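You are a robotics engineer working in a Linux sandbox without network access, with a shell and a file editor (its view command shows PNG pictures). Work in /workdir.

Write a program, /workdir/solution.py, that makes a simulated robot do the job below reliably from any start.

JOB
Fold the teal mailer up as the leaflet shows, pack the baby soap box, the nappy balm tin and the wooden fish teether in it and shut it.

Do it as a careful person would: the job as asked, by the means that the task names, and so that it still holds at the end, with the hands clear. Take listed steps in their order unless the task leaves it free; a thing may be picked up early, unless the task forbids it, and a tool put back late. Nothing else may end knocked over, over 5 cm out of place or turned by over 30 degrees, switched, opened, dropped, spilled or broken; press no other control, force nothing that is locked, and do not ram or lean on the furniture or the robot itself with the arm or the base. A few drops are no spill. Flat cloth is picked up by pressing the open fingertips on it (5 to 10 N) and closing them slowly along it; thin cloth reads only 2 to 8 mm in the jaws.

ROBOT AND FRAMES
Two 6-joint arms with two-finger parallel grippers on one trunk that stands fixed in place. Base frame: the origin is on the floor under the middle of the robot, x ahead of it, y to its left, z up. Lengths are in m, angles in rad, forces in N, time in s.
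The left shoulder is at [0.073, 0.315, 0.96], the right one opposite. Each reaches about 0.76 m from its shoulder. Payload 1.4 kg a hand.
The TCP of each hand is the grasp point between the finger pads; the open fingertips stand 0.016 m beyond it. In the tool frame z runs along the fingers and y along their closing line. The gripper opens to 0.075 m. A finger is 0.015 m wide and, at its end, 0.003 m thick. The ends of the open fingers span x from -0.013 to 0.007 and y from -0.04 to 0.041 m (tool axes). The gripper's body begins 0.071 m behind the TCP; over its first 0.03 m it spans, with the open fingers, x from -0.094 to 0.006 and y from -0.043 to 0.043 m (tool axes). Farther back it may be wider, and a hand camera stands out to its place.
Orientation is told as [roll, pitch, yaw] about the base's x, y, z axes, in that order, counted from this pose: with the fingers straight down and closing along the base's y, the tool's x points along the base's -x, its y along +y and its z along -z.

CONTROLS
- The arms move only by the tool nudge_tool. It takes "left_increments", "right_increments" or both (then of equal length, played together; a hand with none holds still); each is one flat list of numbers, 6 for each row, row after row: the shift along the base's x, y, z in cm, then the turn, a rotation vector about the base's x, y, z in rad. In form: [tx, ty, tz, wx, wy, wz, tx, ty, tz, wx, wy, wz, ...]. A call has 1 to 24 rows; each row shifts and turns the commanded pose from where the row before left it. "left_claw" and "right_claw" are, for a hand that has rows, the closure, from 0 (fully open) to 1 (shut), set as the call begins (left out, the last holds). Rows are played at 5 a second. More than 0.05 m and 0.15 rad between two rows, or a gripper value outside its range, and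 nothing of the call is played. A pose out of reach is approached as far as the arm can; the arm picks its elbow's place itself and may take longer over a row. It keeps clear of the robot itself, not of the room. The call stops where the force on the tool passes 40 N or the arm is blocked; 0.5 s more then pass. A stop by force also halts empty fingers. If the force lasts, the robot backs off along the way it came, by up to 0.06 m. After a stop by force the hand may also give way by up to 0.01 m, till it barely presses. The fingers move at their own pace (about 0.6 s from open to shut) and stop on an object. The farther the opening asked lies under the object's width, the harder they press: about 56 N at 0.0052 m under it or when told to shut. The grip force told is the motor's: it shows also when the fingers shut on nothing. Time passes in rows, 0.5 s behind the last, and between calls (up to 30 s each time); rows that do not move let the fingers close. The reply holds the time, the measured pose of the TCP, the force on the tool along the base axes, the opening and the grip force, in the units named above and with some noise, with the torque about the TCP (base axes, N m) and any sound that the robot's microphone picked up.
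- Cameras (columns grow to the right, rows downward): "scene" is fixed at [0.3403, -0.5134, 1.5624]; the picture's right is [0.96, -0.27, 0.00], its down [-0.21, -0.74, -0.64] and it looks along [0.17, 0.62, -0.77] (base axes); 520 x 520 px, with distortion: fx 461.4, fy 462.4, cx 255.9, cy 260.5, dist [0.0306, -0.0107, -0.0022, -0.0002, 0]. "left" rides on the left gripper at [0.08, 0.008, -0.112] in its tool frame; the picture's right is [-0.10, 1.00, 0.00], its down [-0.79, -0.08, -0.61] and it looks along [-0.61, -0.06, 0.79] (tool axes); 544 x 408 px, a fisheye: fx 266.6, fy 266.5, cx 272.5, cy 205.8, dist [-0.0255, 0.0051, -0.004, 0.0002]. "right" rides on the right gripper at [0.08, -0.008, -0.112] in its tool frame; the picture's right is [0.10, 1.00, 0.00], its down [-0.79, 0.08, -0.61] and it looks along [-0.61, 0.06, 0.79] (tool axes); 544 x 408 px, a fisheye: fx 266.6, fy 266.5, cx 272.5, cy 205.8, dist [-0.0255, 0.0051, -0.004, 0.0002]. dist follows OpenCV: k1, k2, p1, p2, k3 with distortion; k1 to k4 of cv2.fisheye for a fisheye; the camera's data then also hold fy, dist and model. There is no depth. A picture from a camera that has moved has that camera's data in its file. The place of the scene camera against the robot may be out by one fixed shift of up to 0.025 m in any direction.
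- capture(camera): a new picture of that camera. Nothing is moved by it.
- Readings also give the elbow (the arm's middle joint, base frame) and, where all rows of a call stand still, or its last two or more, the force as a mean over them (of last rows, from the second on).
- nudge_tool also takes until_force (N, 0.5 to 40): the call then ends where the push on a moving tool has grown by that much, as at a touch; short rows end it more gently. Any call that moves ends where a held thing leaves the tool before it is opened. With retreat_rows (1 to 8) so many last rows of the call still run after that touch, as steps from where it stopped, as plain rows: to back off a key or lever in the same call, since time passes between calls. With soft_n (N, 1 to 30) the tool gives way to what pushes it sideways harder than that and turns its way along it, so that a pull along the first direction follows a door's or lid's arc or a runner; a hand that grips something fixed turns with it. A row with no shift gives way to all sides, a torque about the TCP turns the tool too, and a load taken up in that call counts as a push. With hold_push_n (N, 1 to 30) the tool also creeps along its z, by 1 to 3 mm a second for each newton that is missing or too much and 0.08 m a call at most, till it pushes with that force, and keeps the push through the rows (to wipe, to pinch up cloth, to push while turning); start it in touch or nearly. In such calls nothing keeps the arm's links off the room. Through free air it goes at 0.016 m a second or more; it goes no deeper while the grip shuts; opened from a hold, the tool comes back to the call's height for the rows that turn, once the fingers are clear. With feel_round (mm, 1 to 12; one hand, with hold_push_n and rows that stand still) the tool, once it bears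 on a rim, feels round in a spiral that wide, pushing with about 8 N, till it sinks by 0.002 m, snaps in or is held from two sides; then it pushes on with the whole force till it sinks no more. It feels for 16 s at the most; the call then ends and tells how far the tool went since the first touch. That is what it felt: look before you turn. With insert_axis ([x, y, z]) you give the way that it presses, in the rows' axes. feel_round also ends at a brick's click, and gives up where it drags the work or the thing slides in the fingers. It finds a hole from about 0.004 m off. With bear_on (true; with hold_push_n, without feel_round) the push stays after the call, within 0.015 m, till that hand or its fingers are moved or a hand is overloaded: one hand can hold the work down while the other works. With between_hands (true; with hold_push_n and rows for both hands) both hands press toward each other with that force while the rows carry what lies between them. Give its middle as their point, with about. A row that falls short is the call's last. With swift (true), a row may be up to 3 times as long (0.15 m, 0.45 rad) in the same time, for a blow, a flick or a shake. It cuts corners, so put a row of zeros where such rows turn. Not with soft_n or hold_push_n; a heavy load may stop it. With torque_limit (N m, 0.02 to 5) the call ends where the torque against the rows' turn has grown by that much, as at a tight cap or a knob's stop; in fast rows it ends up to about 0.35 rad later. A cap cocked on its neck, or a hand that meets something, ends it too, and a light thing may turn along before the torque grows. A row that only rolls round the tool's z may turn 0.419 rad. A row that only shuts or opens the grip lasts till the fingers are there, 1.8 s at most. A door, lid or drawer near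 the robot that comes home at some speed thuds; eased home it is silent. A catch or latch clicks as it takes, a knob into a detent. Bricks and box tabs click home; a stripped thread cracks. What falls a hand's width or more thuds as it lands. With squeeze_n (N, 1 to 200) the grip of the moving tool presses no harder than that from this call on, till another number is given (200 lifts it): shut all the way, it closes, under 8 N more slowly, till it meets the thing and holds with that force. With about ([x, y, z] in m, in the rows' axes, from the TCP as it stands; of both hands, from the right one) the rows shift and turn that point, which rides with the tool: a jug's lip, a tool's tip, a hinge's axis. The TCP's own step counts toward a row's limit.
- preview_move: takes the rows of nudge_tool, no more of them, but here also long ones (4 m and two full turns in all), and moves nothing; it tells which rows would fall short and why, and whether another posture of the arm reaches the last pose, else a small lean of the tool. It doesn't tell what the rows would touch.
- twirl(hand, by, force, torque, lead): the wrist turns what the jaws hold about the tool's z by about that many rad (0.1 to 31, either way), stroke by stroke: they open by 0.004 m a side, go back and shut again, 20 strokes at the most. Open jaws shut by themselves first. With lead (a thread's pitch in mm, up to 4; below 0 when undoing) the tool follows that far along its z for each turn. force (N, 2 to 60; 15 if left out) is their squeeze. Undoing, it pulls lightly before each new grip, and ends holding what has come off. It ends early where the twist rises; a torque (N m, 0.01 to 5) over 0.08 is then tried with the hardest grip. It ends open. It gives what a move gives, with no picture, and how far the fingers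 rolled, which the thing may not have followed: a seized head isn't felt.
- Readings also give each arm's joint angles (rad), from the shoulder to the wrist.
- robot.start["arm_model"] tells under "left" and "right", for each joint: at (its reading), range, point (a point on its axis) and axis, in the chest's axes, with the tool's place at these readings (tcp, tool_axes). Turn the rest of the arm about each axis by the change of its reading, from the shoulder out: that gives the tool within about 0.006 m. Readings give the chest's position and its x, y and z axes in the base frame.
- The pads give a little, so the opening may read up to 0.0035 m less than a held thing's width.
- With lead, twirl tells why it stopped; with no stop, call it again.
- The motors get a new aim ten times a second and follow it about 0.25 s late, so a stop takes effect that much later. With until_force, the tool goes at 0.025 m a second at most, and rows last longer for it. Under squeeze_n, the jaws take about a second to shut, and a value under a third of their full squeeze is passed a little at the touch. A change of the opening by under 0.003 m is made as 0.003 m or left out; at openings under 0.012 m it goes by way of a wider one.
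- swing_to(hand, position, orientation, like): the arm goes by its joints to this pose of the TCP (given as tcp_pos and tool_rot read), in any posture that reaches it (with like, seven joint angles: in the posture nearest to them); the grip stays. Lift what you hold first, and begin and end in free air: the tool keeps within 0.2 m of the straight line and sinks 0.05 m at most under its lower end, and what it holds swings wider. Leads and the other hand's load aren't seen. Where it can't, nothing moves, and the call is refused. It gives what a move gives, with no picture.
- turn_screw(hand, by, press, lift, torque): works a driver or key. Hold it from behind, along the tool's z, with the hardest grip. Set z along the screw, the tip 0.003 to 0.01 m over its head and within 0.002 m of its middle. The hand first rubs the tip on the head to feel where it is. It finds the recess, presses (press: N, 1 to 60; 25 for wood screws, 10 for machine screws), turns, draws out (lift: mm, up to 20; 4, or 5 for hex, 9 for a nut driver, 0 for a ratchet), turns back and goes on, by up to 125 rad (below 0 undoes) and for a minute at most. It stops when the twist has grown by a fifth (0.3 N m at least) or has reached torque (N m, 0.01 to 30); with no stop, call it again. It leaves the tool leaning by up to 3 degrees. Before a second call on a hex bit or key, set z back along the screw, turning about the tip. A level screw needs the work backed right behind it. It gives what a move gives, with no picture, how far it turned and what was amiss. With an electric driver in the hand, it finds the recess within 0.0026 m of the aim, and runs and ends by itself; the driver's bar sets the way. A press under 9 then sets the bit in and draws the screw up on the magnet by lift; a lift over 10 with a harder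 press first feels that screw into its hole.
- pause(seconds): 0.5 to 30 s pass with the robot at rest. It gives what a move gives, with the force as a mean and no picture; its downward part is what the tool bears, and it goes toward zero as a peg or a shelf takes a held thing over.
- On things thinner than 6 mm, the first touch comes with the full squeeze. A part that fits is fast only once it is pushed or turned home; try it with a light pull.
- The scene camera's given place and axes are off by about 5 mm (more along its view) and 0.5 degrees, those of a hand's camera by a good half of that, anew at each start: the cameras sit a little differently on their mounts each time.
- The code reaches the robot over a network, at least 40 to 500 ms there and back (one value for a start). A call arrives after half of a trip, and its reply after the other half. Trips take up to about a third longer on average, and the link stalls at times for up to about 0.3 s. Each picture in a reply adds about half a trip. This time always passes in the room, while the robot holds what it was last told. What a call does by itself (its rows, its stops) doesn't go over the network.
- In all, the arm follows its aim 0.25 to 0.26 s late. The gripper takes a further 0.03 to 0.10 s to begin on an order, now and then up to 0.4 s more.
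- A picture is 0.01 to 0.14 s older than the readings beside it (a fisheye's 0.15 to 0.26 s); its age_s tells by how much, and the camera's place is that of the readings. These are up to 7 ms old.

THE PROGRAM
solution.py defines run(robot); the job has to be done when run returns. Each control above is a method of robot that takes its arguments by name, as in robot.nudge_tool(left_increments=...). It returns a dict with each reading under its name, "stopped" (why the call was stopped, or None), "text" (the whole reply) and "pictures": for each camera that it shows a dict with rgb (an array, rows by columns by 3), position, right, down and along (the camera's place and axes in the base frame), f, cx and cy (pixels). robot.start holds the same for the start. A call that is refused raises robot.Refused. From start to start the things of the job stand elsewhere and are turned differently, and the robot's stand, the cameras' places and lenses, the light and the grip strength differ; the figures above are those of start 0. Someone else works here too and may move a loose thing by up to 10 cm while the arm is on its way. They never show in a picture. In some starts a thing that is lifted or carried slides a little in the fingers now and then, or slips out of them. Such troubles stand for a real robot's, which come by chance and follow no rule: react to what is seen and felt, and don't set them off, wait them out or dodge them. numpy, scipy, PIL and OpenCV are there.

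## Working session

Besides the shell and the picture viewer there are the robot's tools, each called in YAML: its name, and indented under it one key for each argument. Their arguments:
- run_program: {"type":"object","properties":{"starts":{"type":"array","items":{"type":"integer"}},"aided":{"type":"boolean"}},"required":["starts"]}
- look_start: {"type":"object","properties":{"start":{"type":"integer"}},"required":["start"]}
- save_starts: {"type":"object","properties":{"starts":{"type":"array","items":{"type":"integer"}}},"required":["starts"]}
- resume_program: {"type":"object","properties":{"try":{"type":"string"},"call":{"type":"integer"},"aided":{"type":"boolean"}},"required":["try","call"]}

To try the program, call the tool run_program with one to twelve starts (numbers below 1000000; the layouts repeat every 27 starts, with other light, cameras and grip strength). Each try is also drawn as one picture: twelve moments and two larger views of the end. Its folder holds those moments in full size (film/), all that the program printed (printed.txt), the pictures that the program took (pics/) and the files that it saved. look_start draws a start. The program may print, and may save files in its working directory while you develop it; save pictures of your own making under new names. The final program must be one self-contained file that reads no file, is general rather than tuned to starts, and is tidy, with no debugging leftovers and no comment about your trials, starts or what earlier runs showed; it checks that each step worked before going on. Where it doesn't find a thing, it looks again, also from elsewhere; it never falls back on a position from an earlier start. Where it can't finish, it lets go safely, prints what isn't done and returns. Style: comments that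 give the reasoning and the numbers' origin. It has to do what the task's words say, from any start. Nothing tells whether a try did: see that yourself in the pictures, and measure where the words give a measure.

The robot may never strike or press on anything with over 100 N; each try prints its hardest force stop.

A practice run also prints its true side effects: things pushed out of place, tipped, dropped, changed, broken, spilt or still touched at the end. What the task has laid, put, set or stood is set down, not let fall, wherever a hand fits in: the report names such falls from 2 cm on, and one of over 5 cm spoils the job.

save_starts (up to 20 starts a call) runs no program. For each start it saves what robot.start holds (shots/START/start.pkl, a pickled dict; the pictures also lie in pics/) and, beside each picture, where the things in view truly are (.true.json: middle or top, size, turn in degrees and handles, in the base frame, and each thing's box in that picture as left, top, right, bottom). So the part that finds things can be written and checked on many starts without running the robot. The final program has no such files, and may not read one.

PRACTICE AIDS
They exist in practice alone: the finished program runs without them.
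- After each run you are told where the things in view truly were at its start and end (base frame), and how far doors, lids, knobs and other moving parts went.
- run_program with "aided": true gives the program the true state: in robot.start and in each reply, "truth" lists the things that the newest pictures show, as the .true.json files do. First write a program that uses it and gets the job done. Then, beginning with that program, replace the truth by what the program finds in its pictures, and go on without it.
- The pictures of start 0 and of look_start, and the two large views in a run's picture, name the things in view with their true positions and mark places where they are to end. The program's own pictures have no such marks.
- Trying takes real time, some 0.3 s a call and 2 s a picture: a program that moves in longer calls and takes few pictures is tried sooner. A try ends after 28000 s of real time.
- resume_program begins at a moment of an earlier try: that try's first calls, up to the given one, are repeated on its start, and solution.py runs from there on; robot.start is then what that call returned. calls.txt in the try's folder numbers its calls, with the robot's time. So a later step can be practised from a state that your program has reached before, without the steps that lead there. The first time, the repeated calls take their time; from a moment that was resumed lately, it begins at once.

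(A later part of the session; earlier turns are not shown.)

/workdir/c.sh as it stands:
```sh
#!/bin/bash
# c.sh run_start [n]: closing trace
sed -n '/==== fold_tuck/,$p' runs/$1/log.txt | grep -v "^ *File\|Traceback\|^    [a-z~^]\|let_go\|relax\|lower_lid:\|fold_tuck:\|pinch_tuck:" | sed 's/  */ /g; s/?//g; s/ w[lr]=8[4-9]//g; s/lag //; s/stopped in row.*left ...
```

```bash
cd /workdir && cat src/p3_view.py src/p3b_things.py src/p3c_calibration.py; cat src/dev.py
```

```text
# ------------------------------------------------------------------------------------ seeing

def block(xs, ys, zs):
    return np.array([(x, y, z) for x in xs for y in ys for z in zs], float)


def hand_parts(opening):
    """Convex parts of a hand in the fingertips' frame, after the sizes given for the gripper."""
    profile = [(3, 0), (-4, 0), (-44, -44), (-96, -70), (3, -40), (3, -80), (-96, -80)]
    parts = [np.array([(x, s * (opening / 2 + t), z) for x, z in profile for t in (0, 2 - 0.31 * z)])
             for s in (1, -1)]
    parts.append(block((-96, 8), np.linspace(-52, 52, 7), (-76, -98, -120)))
    parts.append(block((-78, -14), (-32, 0, 32), (-110, -160, -210)))
    return parts


class View:
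    """One picture with the camera's pose, its tealness, and where the robot is in the way."""

    def __init__(self, picture, pose):
        self.lens, self.pose, self.rgb = picture, pose, picture['rgb']
        soft = cv2.GaussianBlur(self.rgb.astype(np.float32), (0, 0), 0.7)
        # Green and blue over red, against the brightness: card reads about 0.5, in shadow too,
        # and wood, the things and the robot read 0 or less.
        self.teal = (soft[..., 1:].mean(-1) - soft[..., 0]) / (soft.mean(-1) + 12)
        self.clear = np.zeros(self.teal.shape, np.uint8)
        self.clear[3:-3, 3:-3] = 1
        if picture['model'] == 'fisheye':  # its picture ends in a circle
            rows, columns = np.indices(self.teal.shape)
            self.clear[np.hypot(columns - picture['cx'], rows - picture['cy']) > 262] = 0

    def project(self, points):
        x, y, z = np.moveaxis(apply(inverse(self.pose), points), -1, 0)
        lens, k = self.lens, self.lens['dist']
        if lens['model'] == 'fisheye':
            r = np.hypot(x, y) + 1e-9
            t = np.minimum(np.arctan2(r, z), 1.5)
            scale = t * np.polyval([k[3], k[2], k[1], k[0], 1], t * t) / r
        else:
            z = np.maximum(z, 1)
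            scale = np.polyval([k[1], k[0], 1], np.minimum((x * x + y * y) / (z * z), 1)) / z
        return np.stack([lens['f'] * x * scale + lens['cx'], lens['fy'] * y * scale + lens['cy']], -1)

    def hide(self, part):
        if apply(inverse(self.pose), part)[:, 2].max() > 20:
            hull = cv2.convexHull(np.int32(np.clip(self.project(part), -2000, 2000)))
            cv2.fillConvexPoly(self.clear, hull, 0)
            cv2.polylines(self.clear, [hull], True, 0, 7)

    @staticmethod
    def sample(image, pixels):
        pixels = np.float32(pixels)
        return cv2.remap(image, pixels[..., 0], pixels[..., 1], cv2.INTER_LINEAR)

    def rectify(self, image, plane, size, step):
        """`image` seen square on to the plane z = 0 of a frame, rows along its y."""
        u, v = np.meshgrid(*[(np.arange(n) - (n - 1) / 2) * step for n in size])
        return self.sample(image, self.project(apply(plane, np.stack([u, v, 0 * u], -1))))


class Fit:
    """The folded mailer laid over one picture by its edges, where teal ends.

    The unknowns are the mailer's place on the table, a small error of the camera's pose, and the
    creases named in `spreads`; each is tied to its first guess by its spread.
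    """

    def __init__(self, view, box, angles, spreads, slide, camera=(1.5, 0.35)):
        self.view, self.guess, self.hinges = view, (box, angles), list(spreads)
        self.spread = np.r_[slide, slide, slide / 2.5, [camera[0]] * 3, [camera[1]] * 3,
                            list(spreads.values())]
        self.adopt(np.zeros(len(self.spread)))
        for doubt in (1, 0.8, 0.6, 0.4, 0.25, 0.15, 0.08, 0.04, 0.02):
            self.improve(doubt)
        self.faults = self.stray_pixels(self.angles) / 25 + (~self.matched).sum()
        self.score = 0.3 * self.matched.sum() - self.faults

    def adopt(self, x):
        self.x, (box, angles) = x, self.guess
        self.box = shift(box @ at(R=rz(x[2])), x[0], x[1], 0)
        self.angles = {**angles, **{h: angles.get(h, 0) + d for h, d in zip(self.hinges, x[9:])}}
        # Moving the mailer about the camera is the same as moving the camera the other way.
        self.error = shift(about(self.view.pose[:3, 3], from_vector(np.radians(x[6:9]))), *x[3:6])

    def frames(self, angles):
        return np.array([self.error @ self.box @ M for M in panel_frames(angles).values()])

    def edges(self, frames):
        """The edge samples that the camera should see, with their pixels and outward normals."""
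        view, eye, M = self.view, self.view.pose[:3, 3], frames[EDGE_PANEL]
        points = np.einsum('nij,nj->ni', M[:, :3, :3], EDGE_POINT) + M[:, :3, 3]
        out, face = np.einsum('nij,nj->ni', M[:, :3, :3], EDGE_OUT), M[:, :3, 2]
        sight = points - eye
        range_ = np.linalg.norm(sight, axis=1)
        sight /= range_[:, None]
        facing = (face * sight).sum(1)
        across = np.cross(np.cross(face, out), sight)
        across /= np.linalg.norm(across, axis=1, keepdims=True) + 1e-9
        across *= np.sign((across * out).sum(1))[:, None]
        # A cut edge is brown, so teal ends at the near face; a crease is teal all round.
        points += HALF * np.where(EDGE_CUT[:, None], -np.sign(facing)[:, None] * face, across)
        pixel = range_ / view.lens['f']
        seen = crosses(frames, eye, points, EDGE_PANEL) > 1 - 4 / range_
        alone = np.isinf(crosses(frames, eye, points + across * (2 + 3 * pixel)[:, None]))
        brown = EDGE_CUT & (-(out * sight).sum(1) * 2 * HALF > 1.5 * pixel)
        brown &= crosses(frames, eye, points + 3 * out, EDGE_PANEL) > 1 + 4 / range_
        pixels = view.project(points)
        free = view.sample(view.clear, pixels[None])[0] > 0
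        use = np.flatnonzero(seen & (alone | brown) & free & (np.abs(facing) > 0.07))
        points, pixels = points[use], pixels[use]
        slope = np.stack([view.project(points + e) - pixels for e in np.eye(3)], -1)
        along = np.einsum('nij,nj->ni', slope, np.cross(face, out)[use])
        normals = along[:, ::-1] * [1, -1] / (np.linalg.norm(along, axis=1, keepdims=True) + 1e-9)
        gain = np.einsum('ni,nij->nj', normals, slope)
        sign = np.sign((gain * across[use]).sum(1))[:, None]
        return EDGE_PANEL[use], points, pixels, normals * sign, gain * sign

    def improve(self, doubt):
        frames = self.frames(self.angles)
        self.panels, points, pixels, normals, gain = self.edges(frames)
        self.matched, self.doubt = np.zeros(len(points), bool), np.diag(self.spread ** 2)
        if len(points) < 5:
            return

        def swing(axis, point):
            return np.radians((gain * np.cross(axis, points - point)).sum(1))

        columns = [gain[:, 0], gain[:, 1], swing((0, 0, 1), self.box[:3, 3]), *gain.T]
        columns += [swing(axis, self.view.pose[:3, 3]) for axis in np.eye(3)]
        for hinge in self.hinges:
            M, (_, point, axis, _, _) = frames[NAMES.index(hinge)], PANELS[hinge]
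            columns.append(swing(M[:3, :3] @ axis, apply(M, point)) * carried_by(hinge)[self.panels])
        J = np.array(columns).T

        # Seek each edge along its normal, as far as the doubt that is left could have moved it.
        reach = np.clip(doubt * np.linalg.norm(J * self.spread, axis=1), 1.5, 25)
        steps = np.arange(-int(2 * reach.max()) - 2, int(2 * reach.max()) + 2.1, 0.5)
        line = pixels[:, None] + steps[:, None] * normals[:, None]
        teal, clear = self.view.sample(self.view.teal, line), self.view.sample(self.view.clear, line)
        teal = np.clip(teal, -0.1, 0.5)
        drop = (teal[:, :-6] - teal[:, 6:]) * (teal[:, :-6] > 0.15) * clear[:, :-6] * clear[:, 6:]
        steps = steps[3:-3]
        best = np.argmax(drop * np.exp(-0.5 * (steps / reach[:, None]) ** 2), 1)
        near = drop * (np.abs(steps - steps[best, None]) <= 2)
        found = near.max(1) > 0.15
        miss = (near ** 2 @ steps) / ((near ** 2).sum(1) + 1e-9)

        # Neighbouring samples err together, so four of them count as one with a pixel's error.
        left, prior = miss, np.diag(self.spread ** -2.0)
        for width in (1, 0.6, 0.4):
            weight = found / (1 + (left / (1 + width * reach)) ** 2) ** 2 / (4 + reach ** 2)
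            inform = J.T @ (J * weight[:, None]) + prior
            step = np.linalg.solve(inform, J.T @ (weight * miss) - prior @ self.x)
            left = miss - J @ step
        self.adopt(self.x + step)
        self.matched = found & (np.abs(left) < 1.5)
        self.doubt, self.pixels = np.linalg.inv(inform), pixels

    def stray_pixels(self, angles):
        """How many pixels are teal without card to explain them, or the other way round."""
        M = self.frames(angles)[EDGE_PANEL]
        pixels = self.view.project(np.einsum('nij,nj->ni', M[:, :3, :3], EDGE_POINT) + M[:, :3, 3])
        card = np.zeros_like(self.view.clear)
        for k in range(len(NAMES)):
            cv2.fillPoly(card, [np.int32(16 * np.clip(pixels[EDGE_PANEL == k], -2000, 2000))], 1, shift=4)
        wrong = (card ^ (self.view.teal > 0.12)) & self.view.clear
        return int(cv2.morphologyEx(wrong, cv2.MORPH_OPEN, np.ones((4, 4), np.uint8)).sum())

    def good(self, share):
        return self.matched.sum() >= max(40, share * len(self.matched))

    def support(self, name):
        """How many edge samples that turn with this crease were found, and how many were due."""
        mine = carried_by(name)[self.panels]
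        return int(self.matched[mine].sum()), int(mine.sum())


def likely_places(view, box, angles):
    """Where else the mailer may stand: the places at which most of its faces fall on teal."""
    frames = np.array(list(panel_frames(angles).values()))[EDGE_PANEL[::2]]
    inside = (EDGE_POINT - 5 * EDGE_OUT)[::2]
    points = np.einsum('nij,nj->ni', frames[:, :3, :3], inside) + frames[:, :3, 3]
    vote = np.float32(np.where(view.teal > 0.15, 1, -2) * (view.clear > 0))
    moves = block(range(-120, 121, 10), range(-120, 121, 10), [0])
    best = []
    for turn in range(-40, 41, 8):
        M = box @ at(R=rz(turn))
        scores = view.sample(vote, view.project(apply(M, points) + moves[:, None])).sum(1)
        best.append((scores.max(), shift(M, *moves[scores.argmax()])))
    return [M for _, M in sorted(best, key=lambda hit: -hit[0])[:3]]


def measure(view, box, angles, spreads, slide):
    """The best fit from several first guesses, since one fit finds only edges that are near."""
    def better(fit, others):
        other = max(others, key=lambda other: other.score)
        return other if other.score > fit.score + 9 and other.faults < fit.faults - 6 else fit

    def refolded(fit):
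        for hinge in 2 * sorted(spreads, key=NAMES.index):
            found, due = fit.support(hinge)
            if spreads[hinge] > 4 and fit.faults > 12 and (due - found > max(5, due / 4) or due < 8):
                fits = [Fit(view, fit.box, {**fit.angles, hinge: guess}, spreads, slide)
                        for guess in range(-45, 100, 18)]
                # No crease comes to rest much beyond a right angle.
                fit = better(fit, [other for other in fits if other.angles[hinge] < 105] or [fit])
        return fit

    first = Fit(view, box, angles, spreads, slide)
    fit = refolded(first)
    if not (first.good(0.7) or fit.good(0.8)):
        moved = max((Fit(view, M, angles, spreads, 8) for M in likely_places(view, box, angles)),
                    key=lambda other: other.score)
        fit = better(fit, [refolded(moved)])
    return fit


def find_blank(view):
    """The flat blank's rough pose: its shape is slid and turned over the rectified table."""
    step, half = 6.0, 47  # the blank reaches 250 mm from its middle
    centre, size = (480, 50), (2 * half + 121,) * 2
    plane = at((*centre, TABLE + 2 * HALF))
    teal = view.rectify(view.teal, plane, size, step)
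    vote = np.where(teal > 0.15, 1, -1) * (view.rectify(view.clear, plane, size, step) > 0)
    best = (-np.inf,)
    for yaw in range(0, 360, 4):
        shape = np.zeros((2 * half + 1,) * 2, np.uint8)
        for panel in PANELS.values():
            corners = (panel[3] - MIDDLE[:2]) @ rz(yaw)[:2, :2].T / step + half
            cv2.fillPoly(shape, [np.int32(corners * 16)], 1, shift=4)
        template = 2.0 * shape - cv2.dilate(shape, np.ones((9, 9), np.uint8))
        scores = cv2.matchTemplate(np.float32(vote), np.float32(template), cv2.TM_CCORR)
        _, score, _, corner = cv2.minMaxLoc(scores)
        if score > best[0]:
            middle = centre + (np.array(corner) + half - (size[0] - 1) / 2) * step
            best = score, on_table(*middle, yaw) @ inverse(at(MIDDLE))
    return best[1]


class Thing:
    """A thing to pack: its outline about its middle, long side along x, and where it lies."""

    HEIGHT = 18.5

    def __init__(self, name, half, tint, width, waist, slot):
        self.name, self.slot = name, slot
        self.width, self.waist = width, waist  # how wide it is where it is gripped, and that x
        self.outline = np.array(half + [(x, -y) for x, y in half[::-1]], float)
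        self.tint = np.array(tint, np.float32)  # how it stands out from wood, in Lab
        self.round = len(half) > 10
        self.pose, self.packed = None, False

    def stencils(self, yaw, drop, step):
        """Its edges by doubled direction, and its face against a ring round it.

        `drop` is how far its foot seems shifted from its top, which shows one side wall.
        """
        half = int(62 / step)
        corners = self.outline @ rz(yaw)[:2, :2].T
        edges = np.zeros((2 * half + 1,) * 2 + (2,), np.float32)
        for a, b in zip(corners, np.roll(corners, -1, 0)):
            out = np.array([b[1] - a[1], a[0] - b[0]]) / norm(b - a)
            line = a + (b - a) * np.linspace(0, 1, int(2 * norm(b - a) / step) + 2)[:, None]
            doubled = np.array([out[0] ** 2 - out[1] ** 2, 2 * out[0] * out[1]])
            walled = out @ drop > 3
            for moved, weight in ((drop, 0.4 * walled), (0, 1 - 0.3 * walled)):
                x, y = np.int32(np.round((line + moved) / step + half)).clip(0, 2 * half).T
                np.add.at(edges, (y, x), doubled * weight * norm(b - a) / len(line))
        face = np.zeros(edges.shape[:2], np.uint8)
        cv2.fillPoly(face, [np.int32((corners / step + half) * 16)], 1, shift=4)
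        ring = cv2.dilate(face, np.ones((2 * int(14 / step) + 1,) * 2, np.uint8)) - face
        return edges / np.linalg.norm(edges, axis=2).sum(), face / face.sum(), ring / ring.sum()

    def match(self, view, centre, radius, step, yaws):
        """The best score, up to 1.5, and pose for its top face within `radius` of `centre`."""
        n = 2 * (int(radius / step) + int(62 / step)) + 1
        rgb, teal, clear = (view.rectify(image, at(centre), (n, n), step)
                            for image in (view.rgb, view.teal, view.clear))
        lab = np.float32(cv2.cvtColor(rgb, cv2.COLOR_RGB2LAB))
        soft = cv2.GaussianBlur(lab * np.float32([0.5, 1.5, 1.5]), (0, 0), 0.8)
< truncated lines 281-287 >
...p.where(bare, tint, np.median(tint[bare]) if bare.any() else 0))
        eye = view.pose[:3, 3] - centre
        drop = eye[:2] * self.HEIGHT / (eye[2] + self.HEIGHT)
        best = (-np.inf, None)
        for yaw in yaws[:1] if self.round else yaws:
            edges, face, ring = self.stencils(yaw, drop, step)
            stands_out = cv2.matchTemplate(tint, np.float32(face - ring), cv2.TM_CCORR)
            scores = cv2.matchTemplate(grain, np.float32(np.dstack([edges, -face])), cv2.TM_CCORR)
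            _, score, _, corner = cv2.minMaxLoc(scores + 0.5 * np.tanh(stands_out / 8))
            if score > best[0]:
                offset = (np.array(corner) - int(radius / step)) * step
                best = score, at((*(centre[:2] + offset), centre[2] - self.HEIGHT), rz(yaw))
        return best

    def seek(self, view, near, radius):
        """Its score and pose, sought on the level of the point `near`: roughly, then finely."""
        top = np.array([0, 0, self.HEIGHT])
        _, rough = self.match(view, near + top, radius, 3.0, np.arange(0, 360, 8))
        return self.match(view, rough[:3, 3] + top, 14, 1.0, yaw_of(rough) + np.arange(-8, 9, 2))


def things_to_pack():
    """The first two go to the mailer's ends, `slot` from its middle, and the last between them."""
    disc = [(25 * np.cos(a), 25 * np.sin(a)) for a in np.radians(np.arange(7.5, 180, 15))]
    fish = [(44, 2), (25, 21), (20, 23), (14, 22), (-22.5, 6), (-40, 17.5), (-44, 15)]
    return [Thing('baby soap box', [(37.5, 24), (-37.5, 24)], (0, -0.3, 0.7), 48, 0, 42),
            Thing('nappy balm tin', disc, (0.05, 0.8, -0.5), 48, 0, 42),
            Thing('wooden fish teether', fish, (0.08, -0.3, 0.8), 44, 15, 0)]


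class Calibration:
    """A Kalman filter over both arms' errors and the flat blank's place (x, y, yaw)."""

    UNMODELLED = np.diag([0.3] * 3 + [0.06] * 3) ** 2  # mm and degrees that the model leaves over

    def __init__(self, hands):
        self.hands, self.blank = hands, None
        self.spread = np.r_[ERROR_SPREAD, ERROR_SPREAD, 100, 100, 30]
        self.doubt = np.diag(self.spread ** 2)

    def forget_blank(self):
        self.doubt[-3:] = self.doubt[:, -3:] = 0
        self.doubt[-3:, -3:] = np.diag(self.spread[-3:] ** 2)

    def adopt(self, x):
        self.hands[0].arm.errors, self.hands[1].arm.errors = np.split(x[:-3], 2)
        self.blank = on_table(*x[-3:])

    def learn(self, hand, fit):
        """Take in one picture; refuse it if the blank can't be where it was thought to be."""
        seen, q = inverse(fit.error @ fit.box) @ fit.view.pose, hand.joints()

        def miss(x):
            self.adopt(x)
            A, B = self.blank @ seen, hand.arm.truly(q) @ hand.mount @ hand.arm.camera()
            return np.r_[(B - A)[:3, 3], np.degrees(turn_between(A, B))]

        blank = fit.box if self.blank is None else self.blank
        x = prior = np.r_[self.hands[0].arm.errors, self.hands[1].arm.errors, blank[:2, 3],
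                          yaw_of(blank)]
        for _ in range(3):
            now, steps = miss(x), 1e-3 * self.spread
            H = np.array([miss(x + step) - now for step in np.diag(steps)]).T / steps
            expected = H @ self.doubt @ H.T + fit.doubt[3:9, 3:9] / 3 + self.UNMODELLED
            gain = self.doubt @ H.T @ np.linalg.inv(expected)
            news = now + H @ (prior - x)
            x = prior - gain @ news
        self.surprise = news @ np.linalg.solve(expected, news)  # about 6 by chance
        self.adopt(x if self.surprise < 60 else prior)
        if self.surprise < 60:
            self.doubt = self.doubt - gain @ expected @ gain.T
        return self.surprise < 60

    def sight(self, hand, view):
        """Find the flat blank in a picture and learn from it."""
        fit = None if self.blank is None else Fit(view, self.blank, {}, {}, 1e-3, (12, 2.5))
        if fit is None or not fit.good(0.75):
            fit = Fit(view, find_blank(view), {}, {}, 1e-3, (12, 2.5))
        if not fit.good(0.75):
            return False
        if self.learn(hand, fit):
            return True
        self.forget_blank()
        return self.learn(hand, fit)


# ---- development only
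import pickle, os, sys, traceback, time
np.set_printoptions(suppress=True, precision=2, linewidth=200)
TRUE={'front wall':'front','back wall':'back','lid':'lid','tuck flap':'tuck'}
for _s in ('right','left'):
    for _k,_v in (('front ear','front ear'),('back ear','back ear'),('outer wall','outer'),('wall top','top'),('inner wall','inner'),('lid wing','wing')): TRUE[_s+' '+_k]=_v+' '+_s
def short(n): return ''.join(w[0] for w in n.split()) if ' ' in n else n[:5]
class Spy:
    def __init__(s,robot):
        s.robot=robot; s.start=robot.start; s.Refused=robot.Refused; s.n=0; s.log=[]; s.ang={}; s.seen={}; s.box=None; s.tilt=0; s.items={}; s.last=robot.start; s.note(robot.start)
    def note(s,r):
        ang={}; piv={}; B=None
        for t in r.get('truth') or []:
            n=t['name'][12:]
            if t['name']=='teal mailer': B=on_table(*(1000*np.array(t['centre'][:2])),t['yaw']); s.tilt=t['tilt']
            elif n in TRUE and t['name'].startswith('teal'): ang[TRUE[n]]=t['now']; piv[TRUE[n]]=1000*np.array(t['pivot'])
            elif 'yaw' in t and 'centre' in t: s.items[t['name'].split()[1]]=np.r_[1000*np.array(t['centre']),t['yaw'],t['tilt']]
        if B is not None and s.tilt<2:
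            ks=[k for k in ('front','back','outer left','outer right') if k in piv]
            if len(ks)>2:
                A=np.array([[0,0]]+[PANELS[k][1][:2] for k in ks]); C=np.array([B[:2,3]]+[piv[k][:2] for k in ks]); y=np.degrees(np.angle((((C-C.mean(0))@[1,1j])*((A-A.mean(0))@[1,1j]).conj()).sum()))
                B=on_table(*(C.mean(0)-rz(y)[:2,:2]@A.mean(0)),y)
        if B is not None: s.box=B
        s.ang.update(ang); s.seen=ang
    def __getattr__(s,f):
        def call(**a):
            r=getattr(s.robot,f)(**a); s.n+=1; s.note(r)
            if f=='capture': s.log.append(dict(n=s.n,cam=a['camera'],pic=r['pictures'][a['camera']],r={k:v for k,v in s.last.items() if k not in('pictures','truth')},box=s.box,tilt=s.tilt,ang=dict(s.ang),seen=dict(s.seen),items=dict(s.items),tag=''))
            elif f!='preview_move':
                s.last=r; extra=[l for l in r['text'].split('\n') if not l.startswith(('time_s','left_','right_','chest','left joints','right joints','stops so far'))]
                if extra: say('   !',s.n,' | '.join(extra)[:200])
            return r
        return call
_view=Rig.view
def _logged(s,hand):
    v=_view(s,hand); s.robot.log[-1].update(pose=v.pose,clear=np.packbits(v.clear),q=hand.joints(),mount=hand.mount,errors=hand.arm.errors.copy(),place=hand.place(),guess=(s.box,dict(s.angles)),tag=[f.name for f in traceback.extract_stack() if f.name not in('_logged','view','look','measure','_measure')][-1]); return v
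Rig.view=_logged
def dump(spy):
    for l in spy.log:
        if not isinstance(l['pic']['rgb'],bytes): l['pic']=dict(l['pic'],rgb=cv2.imencode('.png',l['pic']['rgb'])[1].tobytes())
    pickle.dump(dict(start={k:v for k,v in spy.start.items() if k not in('pictures',)},log=spy.log),open('log.pkl','wb'))
# ---- staged runner with checkpoints
LOG=open('log.txt','w',buffering=1)
def say(*a): _print(*a,file=LOG)
SPY=None
def gauge(M): return SPY.G@M
def rel(A,B):
    d=inverse(A)@B; return '(%.0f %.0f %.1f)'%(d[0,3],d[1,3],yaw_of(d))
def wrapf(owner,name,after):
    f=getattr(owner,name) if not isinstance(owner,dict) else owner[name]
    def g(*a,**k):
        r=f(*a,**k); after(r,*a,**k); return r
    g.__name__=name
    if isinstance(owner,dict): owner[name]=g
    else: setattr(owner,name,g)
def _sight(r,c,h,v):
    if SPY.box is not None and c.blank is not None:
        if SPY.stage=='calibrate': SPY.G=c.blank@inverse(SPY.box)
        say('#%d sight'%SPY.n,h.name,r,'surprise %.0f'%c.surprise,'err',rel(gauge(SPY.box),c.blank),'mid',apply(c.blank,MIDDLE)[:2].round(),'yaw %.1f'%yaw_of(c.blank))
wrapf(Calibration,'sight',_sight)
def _seek(r,t,v,near,radius):
    x=SPY.items.get(t.name.split()[1]); say("#%d seek"%SPY.n,t.name.split()[1],radius,'%.2f'%r[0],r[1][:2,3].round(),'err',rel(gauge(on_table(x[0],x[1],x[3])),r[1]) if x is not None else '?')
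wrapf(Thing,'seek',_seek)
wrapf(Hand,'touch',lambda r,h,M,n: say('#%d touch'%SPY.n,h.name,r[:3,3].round(1),'F',h.force().round()))
wrapf(globals(),'pick',lambda r,g,t,l: say('#%d picked'%SPY.n,t.name,r and round(r.opening(),1)))
def items(rig): return ' '.join('%s(%.0f %.0f %.0f y%.0f t%.0f)'%(k,*apply(inverse(SPY.box),x[:3]),wrap(x[3]-yaw_of(SPY.box)),x[4]) for k,x in SPY.items.items() if k in('soap','balm','fish')) if SPY.box is not None else ''
wrapf(globals(),'release',lambda r,g: say('#%d released'%SPY.n,items(g)))
ORACLE=False; PEEK=False
def state(names=None):
    S=SPY; return ' '.join('%s=%d%s'%(short(k),round(v),'' if k in S.seen else '?') for k,v in S.ang.items() if abs(v)>2 and (names is None or k in names))
_look=look
def look(rig,hand,spreads,*a,**k):
    S=SPY; who=traceback.extract_stack()[-2].name
    try: fit=_look(rig,hand,spreads,*a,**k)
    except Failed as e:
        say('#%d look FAILED'%S.n,who,e,state()); raise
    l=S.log[-1]; l['spreads']=spreads; l['G']=S.G; l['slide']=k.get('slide',8)
    if S.box is not None:
        S.capture(camera='scene'); S.log.pop(); l.update(box=S.box,ang=dict(S.ang),seen={**l['seen'],**S.seen},tilt=S.tilt)
        say('#%d look'%l['n'],who,hand.name,'%d/%d'%(fit.matched.sum(),len(fit.matched)),'err',rel(gauge(S.box),rig.box),'moved',rel(l['guess'][0],rig.box),' '.join('%s %d/%d%s'%(short(h),round(rig.angles[h]),round(S.ang.get(h,0)),'' if h in l['seen'] else '?') for h in spreads),'| off:',' '.join('%s %d/%d'%(short(h),rig.angles.get(h,0),v) for h,v in S.ang.items() if h not in spreads and abs(rig.angles.get(h,0)-v)>6),'tilt %d'%S.tilt if S.tilt>1 else '')
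        if ORACLE: rig.box=gauge(S.box); rig.angles.update(S.ang)
    else: say('#%d look'%l['n'],who,hand.name,'%d/%d'%(fit.matched.sum(),len(fit.matched)),'moved',rel(l['guess'][0],rig.box),' '.join('%s %d'%(short(h),round(rig.angles[h])) for h in spreads))
    return fit
def _good(r,f,share):
    if traceback.extract_stack()[-3].name=='lift_front':
        M=f.error@f.box; say('#%d tipped'%SPY.n,'%d/%d'%(f.matched.sum(),len(f.matched)),'tilt %.0f/%.0f'%(np.degrees(np.arccos(M[2,2])),SPY.tilt),M[:3,3].round(),gauge(SPY.box)[:2,3].round() if SPY.box is not None else '',state())
wrapf(Fit,'good',_good)
_play=Rig.play; STATES=[]
KEY=lambda r: np.r_[r['time_s']/2000,r['left_tcp_pos'],r['right_tcp_pos'],r['left_tool_rot'],r['right_tool_rot'],r['left_opening'],r['right_opening']]
def snapshot(rig,stage):
    spy=SPY; state=dict(rig={k:v for k,v in rig.__dict__.items() if k not in('robot','reply','left','right','hands','calibration','things','carried','soap','fish','tin')},hands=[dict({k:v for k,v in h.__dict__.items() if k!='rig'},arm=h.arm.__dict__) for h in rig.hands],cal={k:v for k,v in rig.calibration.__dict__.items() if k!='hands'},things=[t.__dict__ for t in rig.things])
    return (stage,state,spy.G,spy.n,spy.ang,spy.items,spy.box)
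def _played(s,paths,jaws,**o):
    try: _play(s,paths,jaws,**o); STATES.append((KEY(s.reply),pickle.dumps(snapshot(s,SPY.stage))))
    finally:
        if SPY.stage.startswith(PEEK_IN) or TRACE:
            f=[f for f in traceback.extract_stack() if f.name not in('_played','move','grip','travel','fly','follow','rise','pinch','withdraw','g','rest')][-1]
            if f.name not in('touch','press_on','look') and SPY.stage not in('calibrate','slide_blank'):
                x=''
                if SPY.stage.startswith(PEEK_IN) and SPY.box is not None:
                    SPY.capture(camera='scene'); SPY.log[-1]['tag']='%s:%d'%(f.name,f.lineno); x=(items(s) if SPY.stage.startswith('pack') else state(WATCH if 'side' in SPY.stage or 'ears' in SPY.stage else ['lid','tuck','wing left','wing right']))+' box'+rel(s.box,gauge(SPY.box))+(' tilt %d'%SPY.tilt if SPY.tilt>1 else '')
                say('  #%d %s:%d'%(SPY.n,f.name,f.lineno),*['%s %s lag %s F %s op %.1f'%(h.name[0],h.tip().round().astype(int),(h.goal()[:3,3]-h.tip()).round().astype(int),h.force().round().astype(int),h.opening()) for h in paths],x)
Rig.play=_played
PEEK_IN=(); TRACE=True; WATCH=None
nm=lambda s: '_'.join([s[1].__name__,*map(str,s[2:])])
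_print=print
def print(*a): _print(*a); say('PRINT',*a)
def staged(robot,until=None,steps=None,source=None,then=None):
    global SPY
    SPY=spy=Spy(robot); spy.G=np.eye(4); first=0; r=robot.start; D='/workdir/v/st2/'; os.makedirs(D,exist_ok=True); t0=time.time()
    key=lambda r: np.r_[r['time_s']/2000,r['left_tcp_pos'],r['right_tcp_pos'],r['left_tool_rot'],r['right_tool_rot']]
    if r['time_s']>0:
        d,f=min((norm(np.array([float(x) for x in f[:-4].split('_')])-key(r)),f) for f in os.listdir(D)); say('resume',d)
        blob=open(D+f,'rb').read()
        if source: d,blob=min((norm(k-KEY(r)),b) for k,b in pickle.load(open('/workdir/runs/%s/states.pkl'%source,'rb'))); say('exact',d)
        stage,state,spy.G,spy.n,ang,spy.items,box=pickle.loads(blob); spy.ang={**ang,**spy.ang}; spy.box=box if spy.box is None else spy.box
        rig=Rig.__new__(Rig); make=lambda c,d: (lambda o: (o.__dict__.update(d),o)[1])(c.__new__(c))
        rig.__dict__.update(state['rig']); rig.robot=spy; rig.reply=r; rig.carried=None; rig.left,rig.right=rig.hands=tuple(make(Hand,dict({'jaws':0,**h},rig=rig,arm=make(Arm,h['arm']))) for h in state['hands'])
        rig.calibration=make(Calibration,dict(state['cal'],hands=rig.hands)); rig.soap,rig.tin,rig.fish=rig.things=things_to_pack()
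        for a,b in zip(rig.things,state['things']): a.pose,a.packed=b['pose'],b['packed']
        if d>.01:
            _print('resume mismatch',d)
            for h in rig.hands: h.restart()
            rig.box=gauge(spy.box); rig.angles.update(spy.ang)
        first=[nm(s) for s in STEPS].index(then or stage) if then or not steps else 0
    else: rig=Rig(spy)
    try:
        for step in [('',f) for f in steps or []]+(STEPS[first:] if then or not steps else []):
            spy.stage=nm(step)
            if step[0] and (step is not STEPS[first] or steps):
                rig.call('pause',seconds=.5)
                pickle.dump(snapshot(rig,nm(step)),open(D+'_'.join('%.4f'%x for x in key(rig.reply))+'.pkl','wb'))
            say('==== %s at call %d, t=%.0f, real %.0f'%(nm(step),spy.n,rig.reply['time_s'],time.time()-t0))
            if nm(step)==until: break
            attempt(rig,step[1],*[getattr(rig,n) for n in step[2:]],tries=TRIES)
        print('ok',spy.n)
    except Exception as e:
        say(traceback.format_exc()); print('FAILED in',spy.stage,spy.n,repr(e)[:150])
        for c in ('scene','left','right'): spy.capture(camera=c)
    dump(spy); pickle.dump(STATES,open('states.pkl','wb'))
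TRIES=3
def _seen(r,rig,hand): say('#%d see_lid'%SPY.n,rig.angles['lid'],'true %.0f'%SPY.ang.get('lid',0))
wrapf(globals(),'see_lid',_seen)
```

```bash
cd /workdir && grep -n "short" runs/118_start31/log.txt | head; grep -rh "short" runs/119_*/printed.txt runs/119_*/log.txt | head; grep -rh "short by" runs/*/log.txt | sed 's/[0-9.]\+/N/g' | sort | uniq -c | sort -rn | head -20; cat src/x_t.py
```

```text
74:   ! 201 right hand out of reach, approached as far as the arm can: row 1 (row 1: the arm can't take that pose from this posture; short by 0.0 m and 0.052 rad)
76:PRINT raise_back: a move was stopped (it fell short); trying again
112:   ! 251 right hand out of reach, approached as far as the arm can: row 1 (row 1: the arm can't take that pose from this posture; short by 0.0 m and 0.052 rad)
133:    raise Failed('a move was stopped (%s)' % (self.reply['stopped'] or 'it fell short'))
134:<run_path>.Failed: a move was stopped (it fell short)
136:PRINT FAILED in raise_back 251 Failed('a move was stopped (it fell short)')
a [0.3928, -0.0328, 0.9532] [-0.002, -0.011, 0.0] None ['right hand out of reach, approached as far as the arm can: row 5 (row 5: joint 4 at its end (1 is at the shoulder); short by 0.031 m and 0.0 rad)'] ['right hand out of reach, approached as far as the arm can']
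      2    ! N right hand out of reach, approached as far as the arm can: row N (row N: the arm can't take that pose from this posture; short by N m and N rad)
      1    ! N right hand out of reach, approached as far as the arm can: row N (row N: joint N at its end (N is at the shoulder); short by N m and N rad)
ORACLE=True; TRACE=False
def test(rig):
    h=rig.left; S=SPY
    def see(t): S.capture(camera='scene'); say(t,h.tip().round(),h.force().round(),state(['back','lid','front','back ear left']),rel(rig.box,gauge(S.box)))
    see('start')
    def B(a): return pose(apply(panel('back',a),(85,54+46,-4)),-90,0,60)
    h.fly(pose((190,40,80),-90,5,45),jaws=0); h.move(pose((190,110,45),-90,0,60),pose((150,110,45),-90,0,60),pose((85,100,40),-90,0,60),step=15); see('behind')
    for a in (93,105,120):
        h.move(*[B(x) for x in np.linspace(70,a,5)],step=6); see('push %d'%a)
        h.move(*[B(x) for x in np.linspace(a,65,5)],step=6); see('rest')
    h.move(*[B(x) for x in np.linspace(70,120,5)],step=6); rig.call('pause',seconds=15); see('held 15 s')
    h.move(*[B(x) for x in np.linspace(a,65,5)],step=6); see('rest'); rig.call('pause',seconds=20); see('20 s later')
def run(robot): staged(robot,steps=[test])grep: runs/119_*/log.txt: No such file or directory
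```

```bash
cd /workdir && ./c.sh 118_start30 | cut -c1-220 | tail -60; grep -n "PRINT" runs/118_start*/log.txt
```

```text
==== fold_tuck at call 761, t=1036, real 811
#764 look hold_side left 259/303 err (0 3 0.3) moved (-2 1 -0.1) back 89/90 lid -6/-9 tuck 16/16 wr 85/85 wl 83/83 | off: 
#771 touch left [100.9 -21.5 63.8] F [-0. 1. 19.]
#778 look fold_tuck right 268/323 err (-1 3 -0.7) moved (-1 1 -0.2) back 90/90 lid -7/-11 tuck 67/66 wr 83/85 wl 85/83 | off: 
==== shut_lid at call 780, t=1071, real 846
#803 look lower_lid right 258/302 err (-2 6 -1.2) moved (1 -87 -8.1) back 93/91 lid 4/5 tuck 65/66 wr 83/85 wl 83/83 | off: 
PRINT shut_lid: the lid has not come down; trying again
#827 look hold_side left 378/423 err (0 2 -0.1) moved (2 -3 1.1) back 92/91 lid 3/5 tuck 66/66 wr 86/85 wl 82/83 | off: 
#831 look hold_front left 371/414 err (1 2 -0.2) moved (1 -0 -0.1) front 87/90 back 92/91 lid 3/5 | off: 
 #834 hold_front:1428 l [ 47 -60 95] [-2 0 1] F [0 0 1] op 29.9 wl=83 tuck=66 lid=4 box(2 -1 -0.1)
 #836 hold_front:1429 l [ 45 -55 38] [ 0 -1 -1] F [-1 0 2] op 29.9 wl=83 tuck=66 lid=4 box(2 -1 -0.1)
 #838 hold_front:1430 l [ 45 -57 38] [ 0 0 -1] F [ 0 -1 2] op 2.6 wl=83 tuck=66 lid=4 box(2 -2 0.1) tilt 2
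 #840 hold_front:1433 l [ 43 -57 39] [2 2 1] F [ 1 -3 -1] op 2.6 wl=83 tuck=66 lid=4 box(4 -5 -0.6)
#846 touch left [ 42.3 -56.1 38.7] F [ 2. 2. 13.]
 #850 bring_back:1442 l [ 41 -57 39] [0 1 1] F [ 1 -1 0] op 23.5 wl=83 tuck=66 lid=4 box(5 -5 -0.6)
 #852 bring_back:1442 l [ 66 -56 82] [0 0 1] F [ 0 1 -1] op 23.5 wl=83 tuck=66 lid=4 box(5 -5 -0.7)
#855 look bring_back left 337/424 err (-0 3 0.4) moved (5 -2 -0.2) lid -4/0 | off: 
#863 touch left [ 97.5 -22. 63.9] F [ 1. 1. 21.]
#886 look lower_lid right 303/344 err (-1 2 -0.5) moved (3 -3 -2.3) back 91/91 lid 42/42 tuck 67/66 wr 85/88 wl 82/88 | off: 
 #889 tuck_in:1825 r [-27 -20 169] [-3 -1 -1] F [ 2 -3 -1] op 74.8 tuck=66 lid=42 box(1 -2 0.6)
 #891 tuck_in:1826 r [-30 -22 125] [ 0 1 -2] F [0 0 2] op 75.1 tuck=67 lid=43 box(1 -2 0.6)
 #893 tuck_in:1831 r [-29 -17 114] [-1 4 1] F [-2 2 2] op 70.2 tuck=84 lid=45 box(1 -2 0.6)
 #895 tuck_in:1831 r [-28 -14 106] [-2 5 3] F [ 2 -2 1] op 62.1 tuck=97 lid=49 box(1 -2 0.6)
 #897 tuck_in:1831 r [-27 -10 104] [-3 4 3] F [ 0 -3 2] op 54.5 tuck=112 lid=50 box(1 -2 0.6)
 #899 tuck_in:1831 r [-28 -9 103] [-2 4 3] F [-2 -3 3] op 44.7 tuck=122 lid=51 box(1 -2 0.6)
 #901 tuck_in:1832 r [-28 -12 100] [-2 4 4] F [-1 -1 1] op 34.8 tuck=126 lid=53 box(1 -2 0.6)
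 #903 tuck_in:1833 r [-29 -12 101] [-1 1 1] F [ 2 -1 -1] op 26.4 tuck=139 lid=52 box(1 -2 0.6)
#905 look tuck_in right 103/128 err (-2 2 -0.6) moved (-1 0 -0.1) back 91/90 lid 52/52 tuck 123/139 wr 85/88 wl 82/89 | off: 
 #908 tuck_in:1836 r [-29 -24 74] [-1 2 2] F [ 0 -1 4] op 26.4 tuck=138 lid=72 box(2 -2 0.6)
 #910 tuck_in:1840 r [-28 -26 73] [-2 1 3] F [ 1 -1 0] op 35.1 tuck=125 lid=71 box(2 -2 0.6)
 #912 tuck_in:1840 r [-28 -29 74] [-2 2 2] F [ 1 -1 0] op 44.4 tuck=110 lid=70 box(2 -2 0.6)
 #914 tuck_in:1841 r [-30 -35 78] [ 0 -6 -2] F [3 0 2] op 53.1 tuck=104 lid=68 box(2 -2 0.6)
 #916 tuck_in:1842 r [-31 -40 79] [ 1 -8 -1] F [1 0 2] op 60.0 tuck=102 lid=73 box(2 -2 0.6)
 #920 shut_lid:1864 l [ 97 -24 64] [1 0 0] F [ 0 1 -1] op 0.0 tuck=102 lid=73 box(2 -2 0.6)
 #922 shut_lid:1864 l [132 -36 111] [-1 0 1] F [-1 1 -2] op 0.0 tuck=102 lid=73 box(2 -2 0.6)
 #924 shut_lid:1865 l [132 -35 127] [-1 0 3] F [ 0 0 -2] op 0.0 tuck=102 lid=73 box(2 -2 0.6)
 #926 shut_lid:1865 l [333 -58 198] [ 1 -2 2] F [-1 -1 -2] op 0.0 tuck=102 lid=73 box(2 -2 0.9)
 #928 shut_lid:1869 r [-30 -41 73] [ 0 -7 1] F [ 2 -1 2] op 60.0 tuck=100 lid=78 box(2 -2 0.9)
 #930 shut_lid:1869 r [-31 -42 65] [ 1 -7 -1] F [2 1 5] op 60.0 tuck=93 lid=86 box(2 -2 0.9)
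 #932 shut_lid:1869 r [-30 -44 61] [ 0 -6 2] F [-1 2 10] op 60.0 tuck=88 lid=91 box(2 -2 0.9)
 #934 see_lid:1847 r [-30 -49 161] [ 0 -1 4] F [-1 2 -1] op 60.0 tuck=89 lid=91 box(3 -3 1.2)
 #936 see_lid:1848 r [ 62 99 164] [-2 1 1] F [ 2 -5 -1] op 0.0 tuck=89 lid=91 box(3 -3 1.2)
#939 look see_lid right 354/417 err (-2 -2 -0.6) moved (1 -5 0.6) | off: wl 81/88 
 #942 see_lid:1851 r [ 61 105 181] [-1 -1 4] F [ 0 -1 -1] op 0.0 tuck=89 lid=91 box(2 2 0.6)
#942 see_lid 89 true 91
 #944 shut_lid:1875 r [321 -28 199] [ 3 -1 1] F [ 0 -2 -1] op 0.0 tuck=89 lid=91 box(2 2 0.5)
PRINT ok 944
runs/118_start27/log.txt:381:PRINT ok 722
runs/118_start28/log.txt:64:PRINT lift_wing: the lid wing has not come up; trying again
runs/118_start28/log.txt:416:PRINT ok 813
runs/118_start29/log.txt:375:PRINT ok 697
runs/118_start30/log.txt:241:PRINT pack: a move was stopped (stopped in row 2 (left hand): the held thing left the tool; the commanded pose is now the measured one); trying again
runs/118_start30/log.txt:393:PRINT shut_lid: the lid has not come down; trying again
runs/118_start30/log.txt:455:PRINT ok 944
runs/118_start31/log.txt:76:PRINT raise_back: a move was stopped (it fell short); trying again
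runs/118_start31/log.txt:89:PRINT raise_back: a move was stopped (stopped in row 3 (left hand): the force on the tool passed its limit at 46 N (the readings are from after the stop); the commanded pose is now the measured one); trying again
runs/118_start31/log.txt:136:PRINT FAILED in raise_back 251 Failed('a move was stopped (it fell short)')
runs/118_start32/log.txt:375:PRINT ok 710
```

```bash
cd /workdir && sed -n 368,394p runs/118_start30/log.txt | cut -c1-240; sed -n 52,80p runs/118_start28/log.txt | cut -c1-220; sed -n 58,76p runs/118_start31/log.txt | cut -c1-220
```

```text
  #753 fold_wing:1755 l [ 66  55 116] lag [-3  5  1] F [ 2 -4  0] op 49.9 
  #754 fold_wing:1756 l [ 65  61 117] lag [ 1 -8 -4] F [-1  5  2] op 16.2 
  #755 fold_wing:1757 l [ 85  45 115] lag [-1  0  1] F [ 0  3 -2] op 44.4 
  #756 fold_wing:1758 l [170  33 159] lag [0 0 2] F [-1 -1 -2] op 44.4 
#759 look fold_wing left 276/324 err (3 2 0.4) moved (1 3 0.2) back 89/90 lid -7/-9 tuck 18/16 wr 85/85 wl 83/83 | off:  
==== fold_tuck at call 761, t=1036, real 811
#764 look hold_side left 259/303 err (0 3 0.3) moved (-2 1 -0.1) back 89/90 lid -6/-9 tuck 16/16 wr 85/85 wl 83/83 | off:  
#771 touch left [100.9 -21.5  63.8] F [-0.  1. 19.]
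  #772 fold_tuck:1771 r [ 25 129 130] lag [ 0 -2 -6] F [-1 -2  4] op 2.0 
  #773 fold_tuck:1772 r [ 25  48 168] lag [ 0 -2  0] F [-2  2  0] op 2.0 
  #774 fold_tuck:1773 r [ 25  47 168] lag [ 0 -2  0] F [-1  1 -2] op 30.2 
  #775 fold_tuck:1773 r [ 60  -9 190] lag [ 0 -2  0] F [-2  2 -2] op 30.2 
#778 look fold_tuck right 268/323 err (-1 3 -0.7) moved (-1 1 -0.2) back 90/90 lid -7/-11 tuck 67/66 wr 83/85 wl 85/83 | off:  
==== shut_lid at call 780, t=1071, real 846
  #782 lower_lid:1807 r [156  87 185] lag [-1  0  0] F [-1 -5 -2] op 0.0 wl=83 tuck=66 lid=-11 wr=85 box(2 -3 0.7)
  #784 lower_lid:1808 r [-30  86 145] lag [0 1 0] F [ 2 -5 -1] op 0.0 wl=83 tuck=66 lid=-11 wr=85 box(2 -3 0.6)
  #786 lower_lid:1812 r [-30  57 150] lag [ 0 -5  1] F [-3  6  0] op 0.0 wl=83 tuck=66 wr=85 box(2 -3 0.6)
  #788 lower_lid:1812 r [-32  32 147] lag [ 2 -4  0] F [-2  5  1] op 0.0 wl=83 tuck=66 lid=13 wr=85 box(2 -3 0.6)
  #790 lower_lid:1812 r [-32  10 138] lag [ 2 -4 -1] F [-1  5  1] op 0.0 wl=83 tuck=66 lid=28 wr=85 box(2 -3 0.6)
  #792 lower_lid:1812 r [-36  10 131] lag [  6 -23 -10] F [0 8 5] op 0.0 wl=84 tuck=66 lid=30 wr=85 box(2 -4 0.2)
  #794 lower_lid:1812 r [-25 -40  98] lag [-5 14  4] F [-1  3  1] op 0.0 wl=83 tuck=65 lid=12 wr=85 box(2 -90 -7.2)
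  #796 lower_lid:1812 r [-28 -40  94] lag [ -2   6 -14] F [ 3  2 21] op 0.0 wl=83 tuck=69 lid=14 wr=85 box(2 -93 -7.0)
  #798 lower_lid:1813 r [-30  28 146] lag [0 0 1] F [ 3 -4  0] op 0.0 wl=83 tuck=66 lid=5 wr=85 box(2 -93 -7.0)
  #800 lower_lid:1814 r [-29  29 182] lag [-1 -1  3] F [-1  0 -2] op 0.0 wl=83 tuck=66 lid=5 wr=85 box(2 -93 -7.0)
#803 look lower_lid right 258/302 err (-2 6 -1.2) moved (1 -87 -8.1) back 93/91 lid 4/5 tuck 65/66 wr 83/85 wl 83/83 | off:  
PRINT shut_lid: the lid has not come down; trying again
  #806 relax:857 l [135  31  37] lag [-1  0  0] F [ 0 -1  0] op 0.0 wl=83 tuck=66 lid=5 wr=85 box(2 -6 1.2)
  #190 lift_wing:1298 r [153 171  41] lag [-2  1 -1] F [-1  3 -2] op 0.0 
#196 touch right [150.5 173.3   2.1] F [ 0. -2.  1.]
  #197 lift_wing:1300 r [146 169   0] lag [-6  3  2] F [ 7 -4  3] op 0.0 
  #198 lift_wing:1302 r [145 171   1] lag [1 1 1] F [8 0 0] op 0.0 
  #199 lift_wing:1303 r [110 166  37] lag [22  6  1] F [ 1  1 -1] op 0.0 
  #200 lift_wing:1304 r [141 172  66] lag [1 0 1] F [ 0  0 -2] op 0.0 
  #201 lift_wing:1306 r [154 174  38] lag [-1 -2 -3] F [0 1 2] op 0.0 
#208 touch right [148.2 172.5   2.4] F [2. 3. 1.]
  #209 lift_wing:1308 r [145 175   3] lag [-9 -3  0] F [8 0 5] op 0.0 
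  #210 lift_wing:1309 r [ 86 170  36] lag [1 2 2] F [ 1  0 -1] op 0.0 
  #211 lift_wing:1310 r [149 173  40] lag [ 0 -1  2] F [ 0  4 -3] op 0.0 
#214 look lift_wing right 131/133 err (-0 -1 0.3) moved (2 1 -0.2) wr 4/3 | off:  
PRINT lift_wing: the lid wing has not come up; trying again
  #216 relax:857 l [-10 168   7] lag [0 0 1] F [ 1 -2  0] op 0.0 
  #217 let_go:1902 l [-10 168   8] lag [0 0 0] F [-1  3 -1] op 25.1 
  #218 let_go:1903 l [ 21 158  44] lag [ 0 -1  2] F [-2  4 -1] op 25.1 
  #219 relax:857 r [176 109 100] lag [1 0 0] F [ 1 -2  0] op 0.0 
  #220 let_go:1902 r [176 109 100] lag [ 0  0 -1] F [ 0 -1  0] op 25.1 
  #221 let_go:1903 r [184 101 147] lag [1 0 1] F [-1  1 -1] op 25.1 
  #222 let_go:1906 l [ 21 156  73] lag [-1  0  3] F [-1  0 -2] op 25.1 
  #223 let_go:1907 l [ 21 156 128] lag [-1  0  2] F [-1  2 -2] op 25.1 
  #224 let_go:1907 l [326 -31 198] lag [ 3 -2  2] F [1 1 0] op 25.1 
  #225 let_go:1906 r [184 102 177] lag [ 2 -1  1] F [ 1 -2 -2] op 25.1 
  #226 let_go:1907 r [329  -2 201] lag [ 2 -1 -1] F [1 3 1] op 25.1 
#229 look lift_wing right 256/262 err (-0 1 0.3) moved (-0 1 -0.2) wr 4/3 | off:  
#238 touch left [-12.6 164.5   7.1] F [-0.  1. 21.]
  #239 lift_wing:1298 r [151 169  41] lag [ 0  3 -1] F [ 1 -5  0] op 0.0 
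#245 touch right [149.6 172.6   1.8] F [ 1. -3.  3.]
  #246 lift_wing:1300 r [144 171   1] lag [-5  1  1] F [ 5 -2  4] op 0.0 
#184 look raise_back right 161/168 err (0 1 -0.0) moved (0 -1 0.0) wr 51/50 | off:  
  #186 raise_back:1336 r [134 168  51] lag [-1  3  1] F [ 0 -5  2] op 20.0 
  #187 raise_back:1337 r [105 171  19] lag [ 0  0 -1] F [ 1 -2  2] op 20.0 
  #188 raise_back:1338 r [105 172  19] lag [ 0 -1 -2] F [0 0 2] op 2.2 
  #189 raise_back:1342 r [109 167  46] lag [-2 -4  2] F [-2  4 -3] op 2.2 
  #190 raise_back:1342 r [110 155  70] lag [-2 -8  4] F [-5  5 -7] op 2.2 
  #191 raise_back:1342 r [112 138  89] lag [ -4 -12   3] F [-3  8 -7] op 2.2 
  #192 raise_back:1342 r [114 112 101] lag [ -6 -15   2] F [ 1  8 -5] op 2.2 
  #193 raise_back:1342 r [117  87 110] lag [ -7 -20  -4] F [8 9 2] op 2.2 
  #194 raise_back:1342 r [118  44 109] lag [-5 -6 -8] F [12  8  2] op 2.2 
  #195 raise_back:1342 r [119  13  94] lag [-3  0 -5] F [10  9  4] op 2.2 
  #196 raise_back:1342 r [118   1  88] lag [  1  -1 -11] F [ 7  8 13] op 2.2 
  #197 raise_back:1342 r [118  -7  78] lag [  2   0 -14] F [12  8 21] op 2.2 
  #198 raise_back:1342 r [118 -12  70] lag [  5   1 -14] F [ 7  8 24] op 2.2 
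  #199 raise_back:1342 r [118 -13  69] lag [  7   2 -13] F [ 3  4 28] op 2.2 
  #200 raise_back:1347 r [108  76 118] lag [-2 -4 -5] F [3 1 5] op 2.2 
   ! 201 right hand out of reach, approached as far as the arm can: row 1 (row 1: the arm can't take that pose from this posture; short by 0.0 m and 0.052 rad)
  #201 raise_back:1350 r [108  74 116] lag [0 0 0] F [1 0 1] op 25.1 
PRINT raise_back: a move was stopped (it fell short); trying again
```

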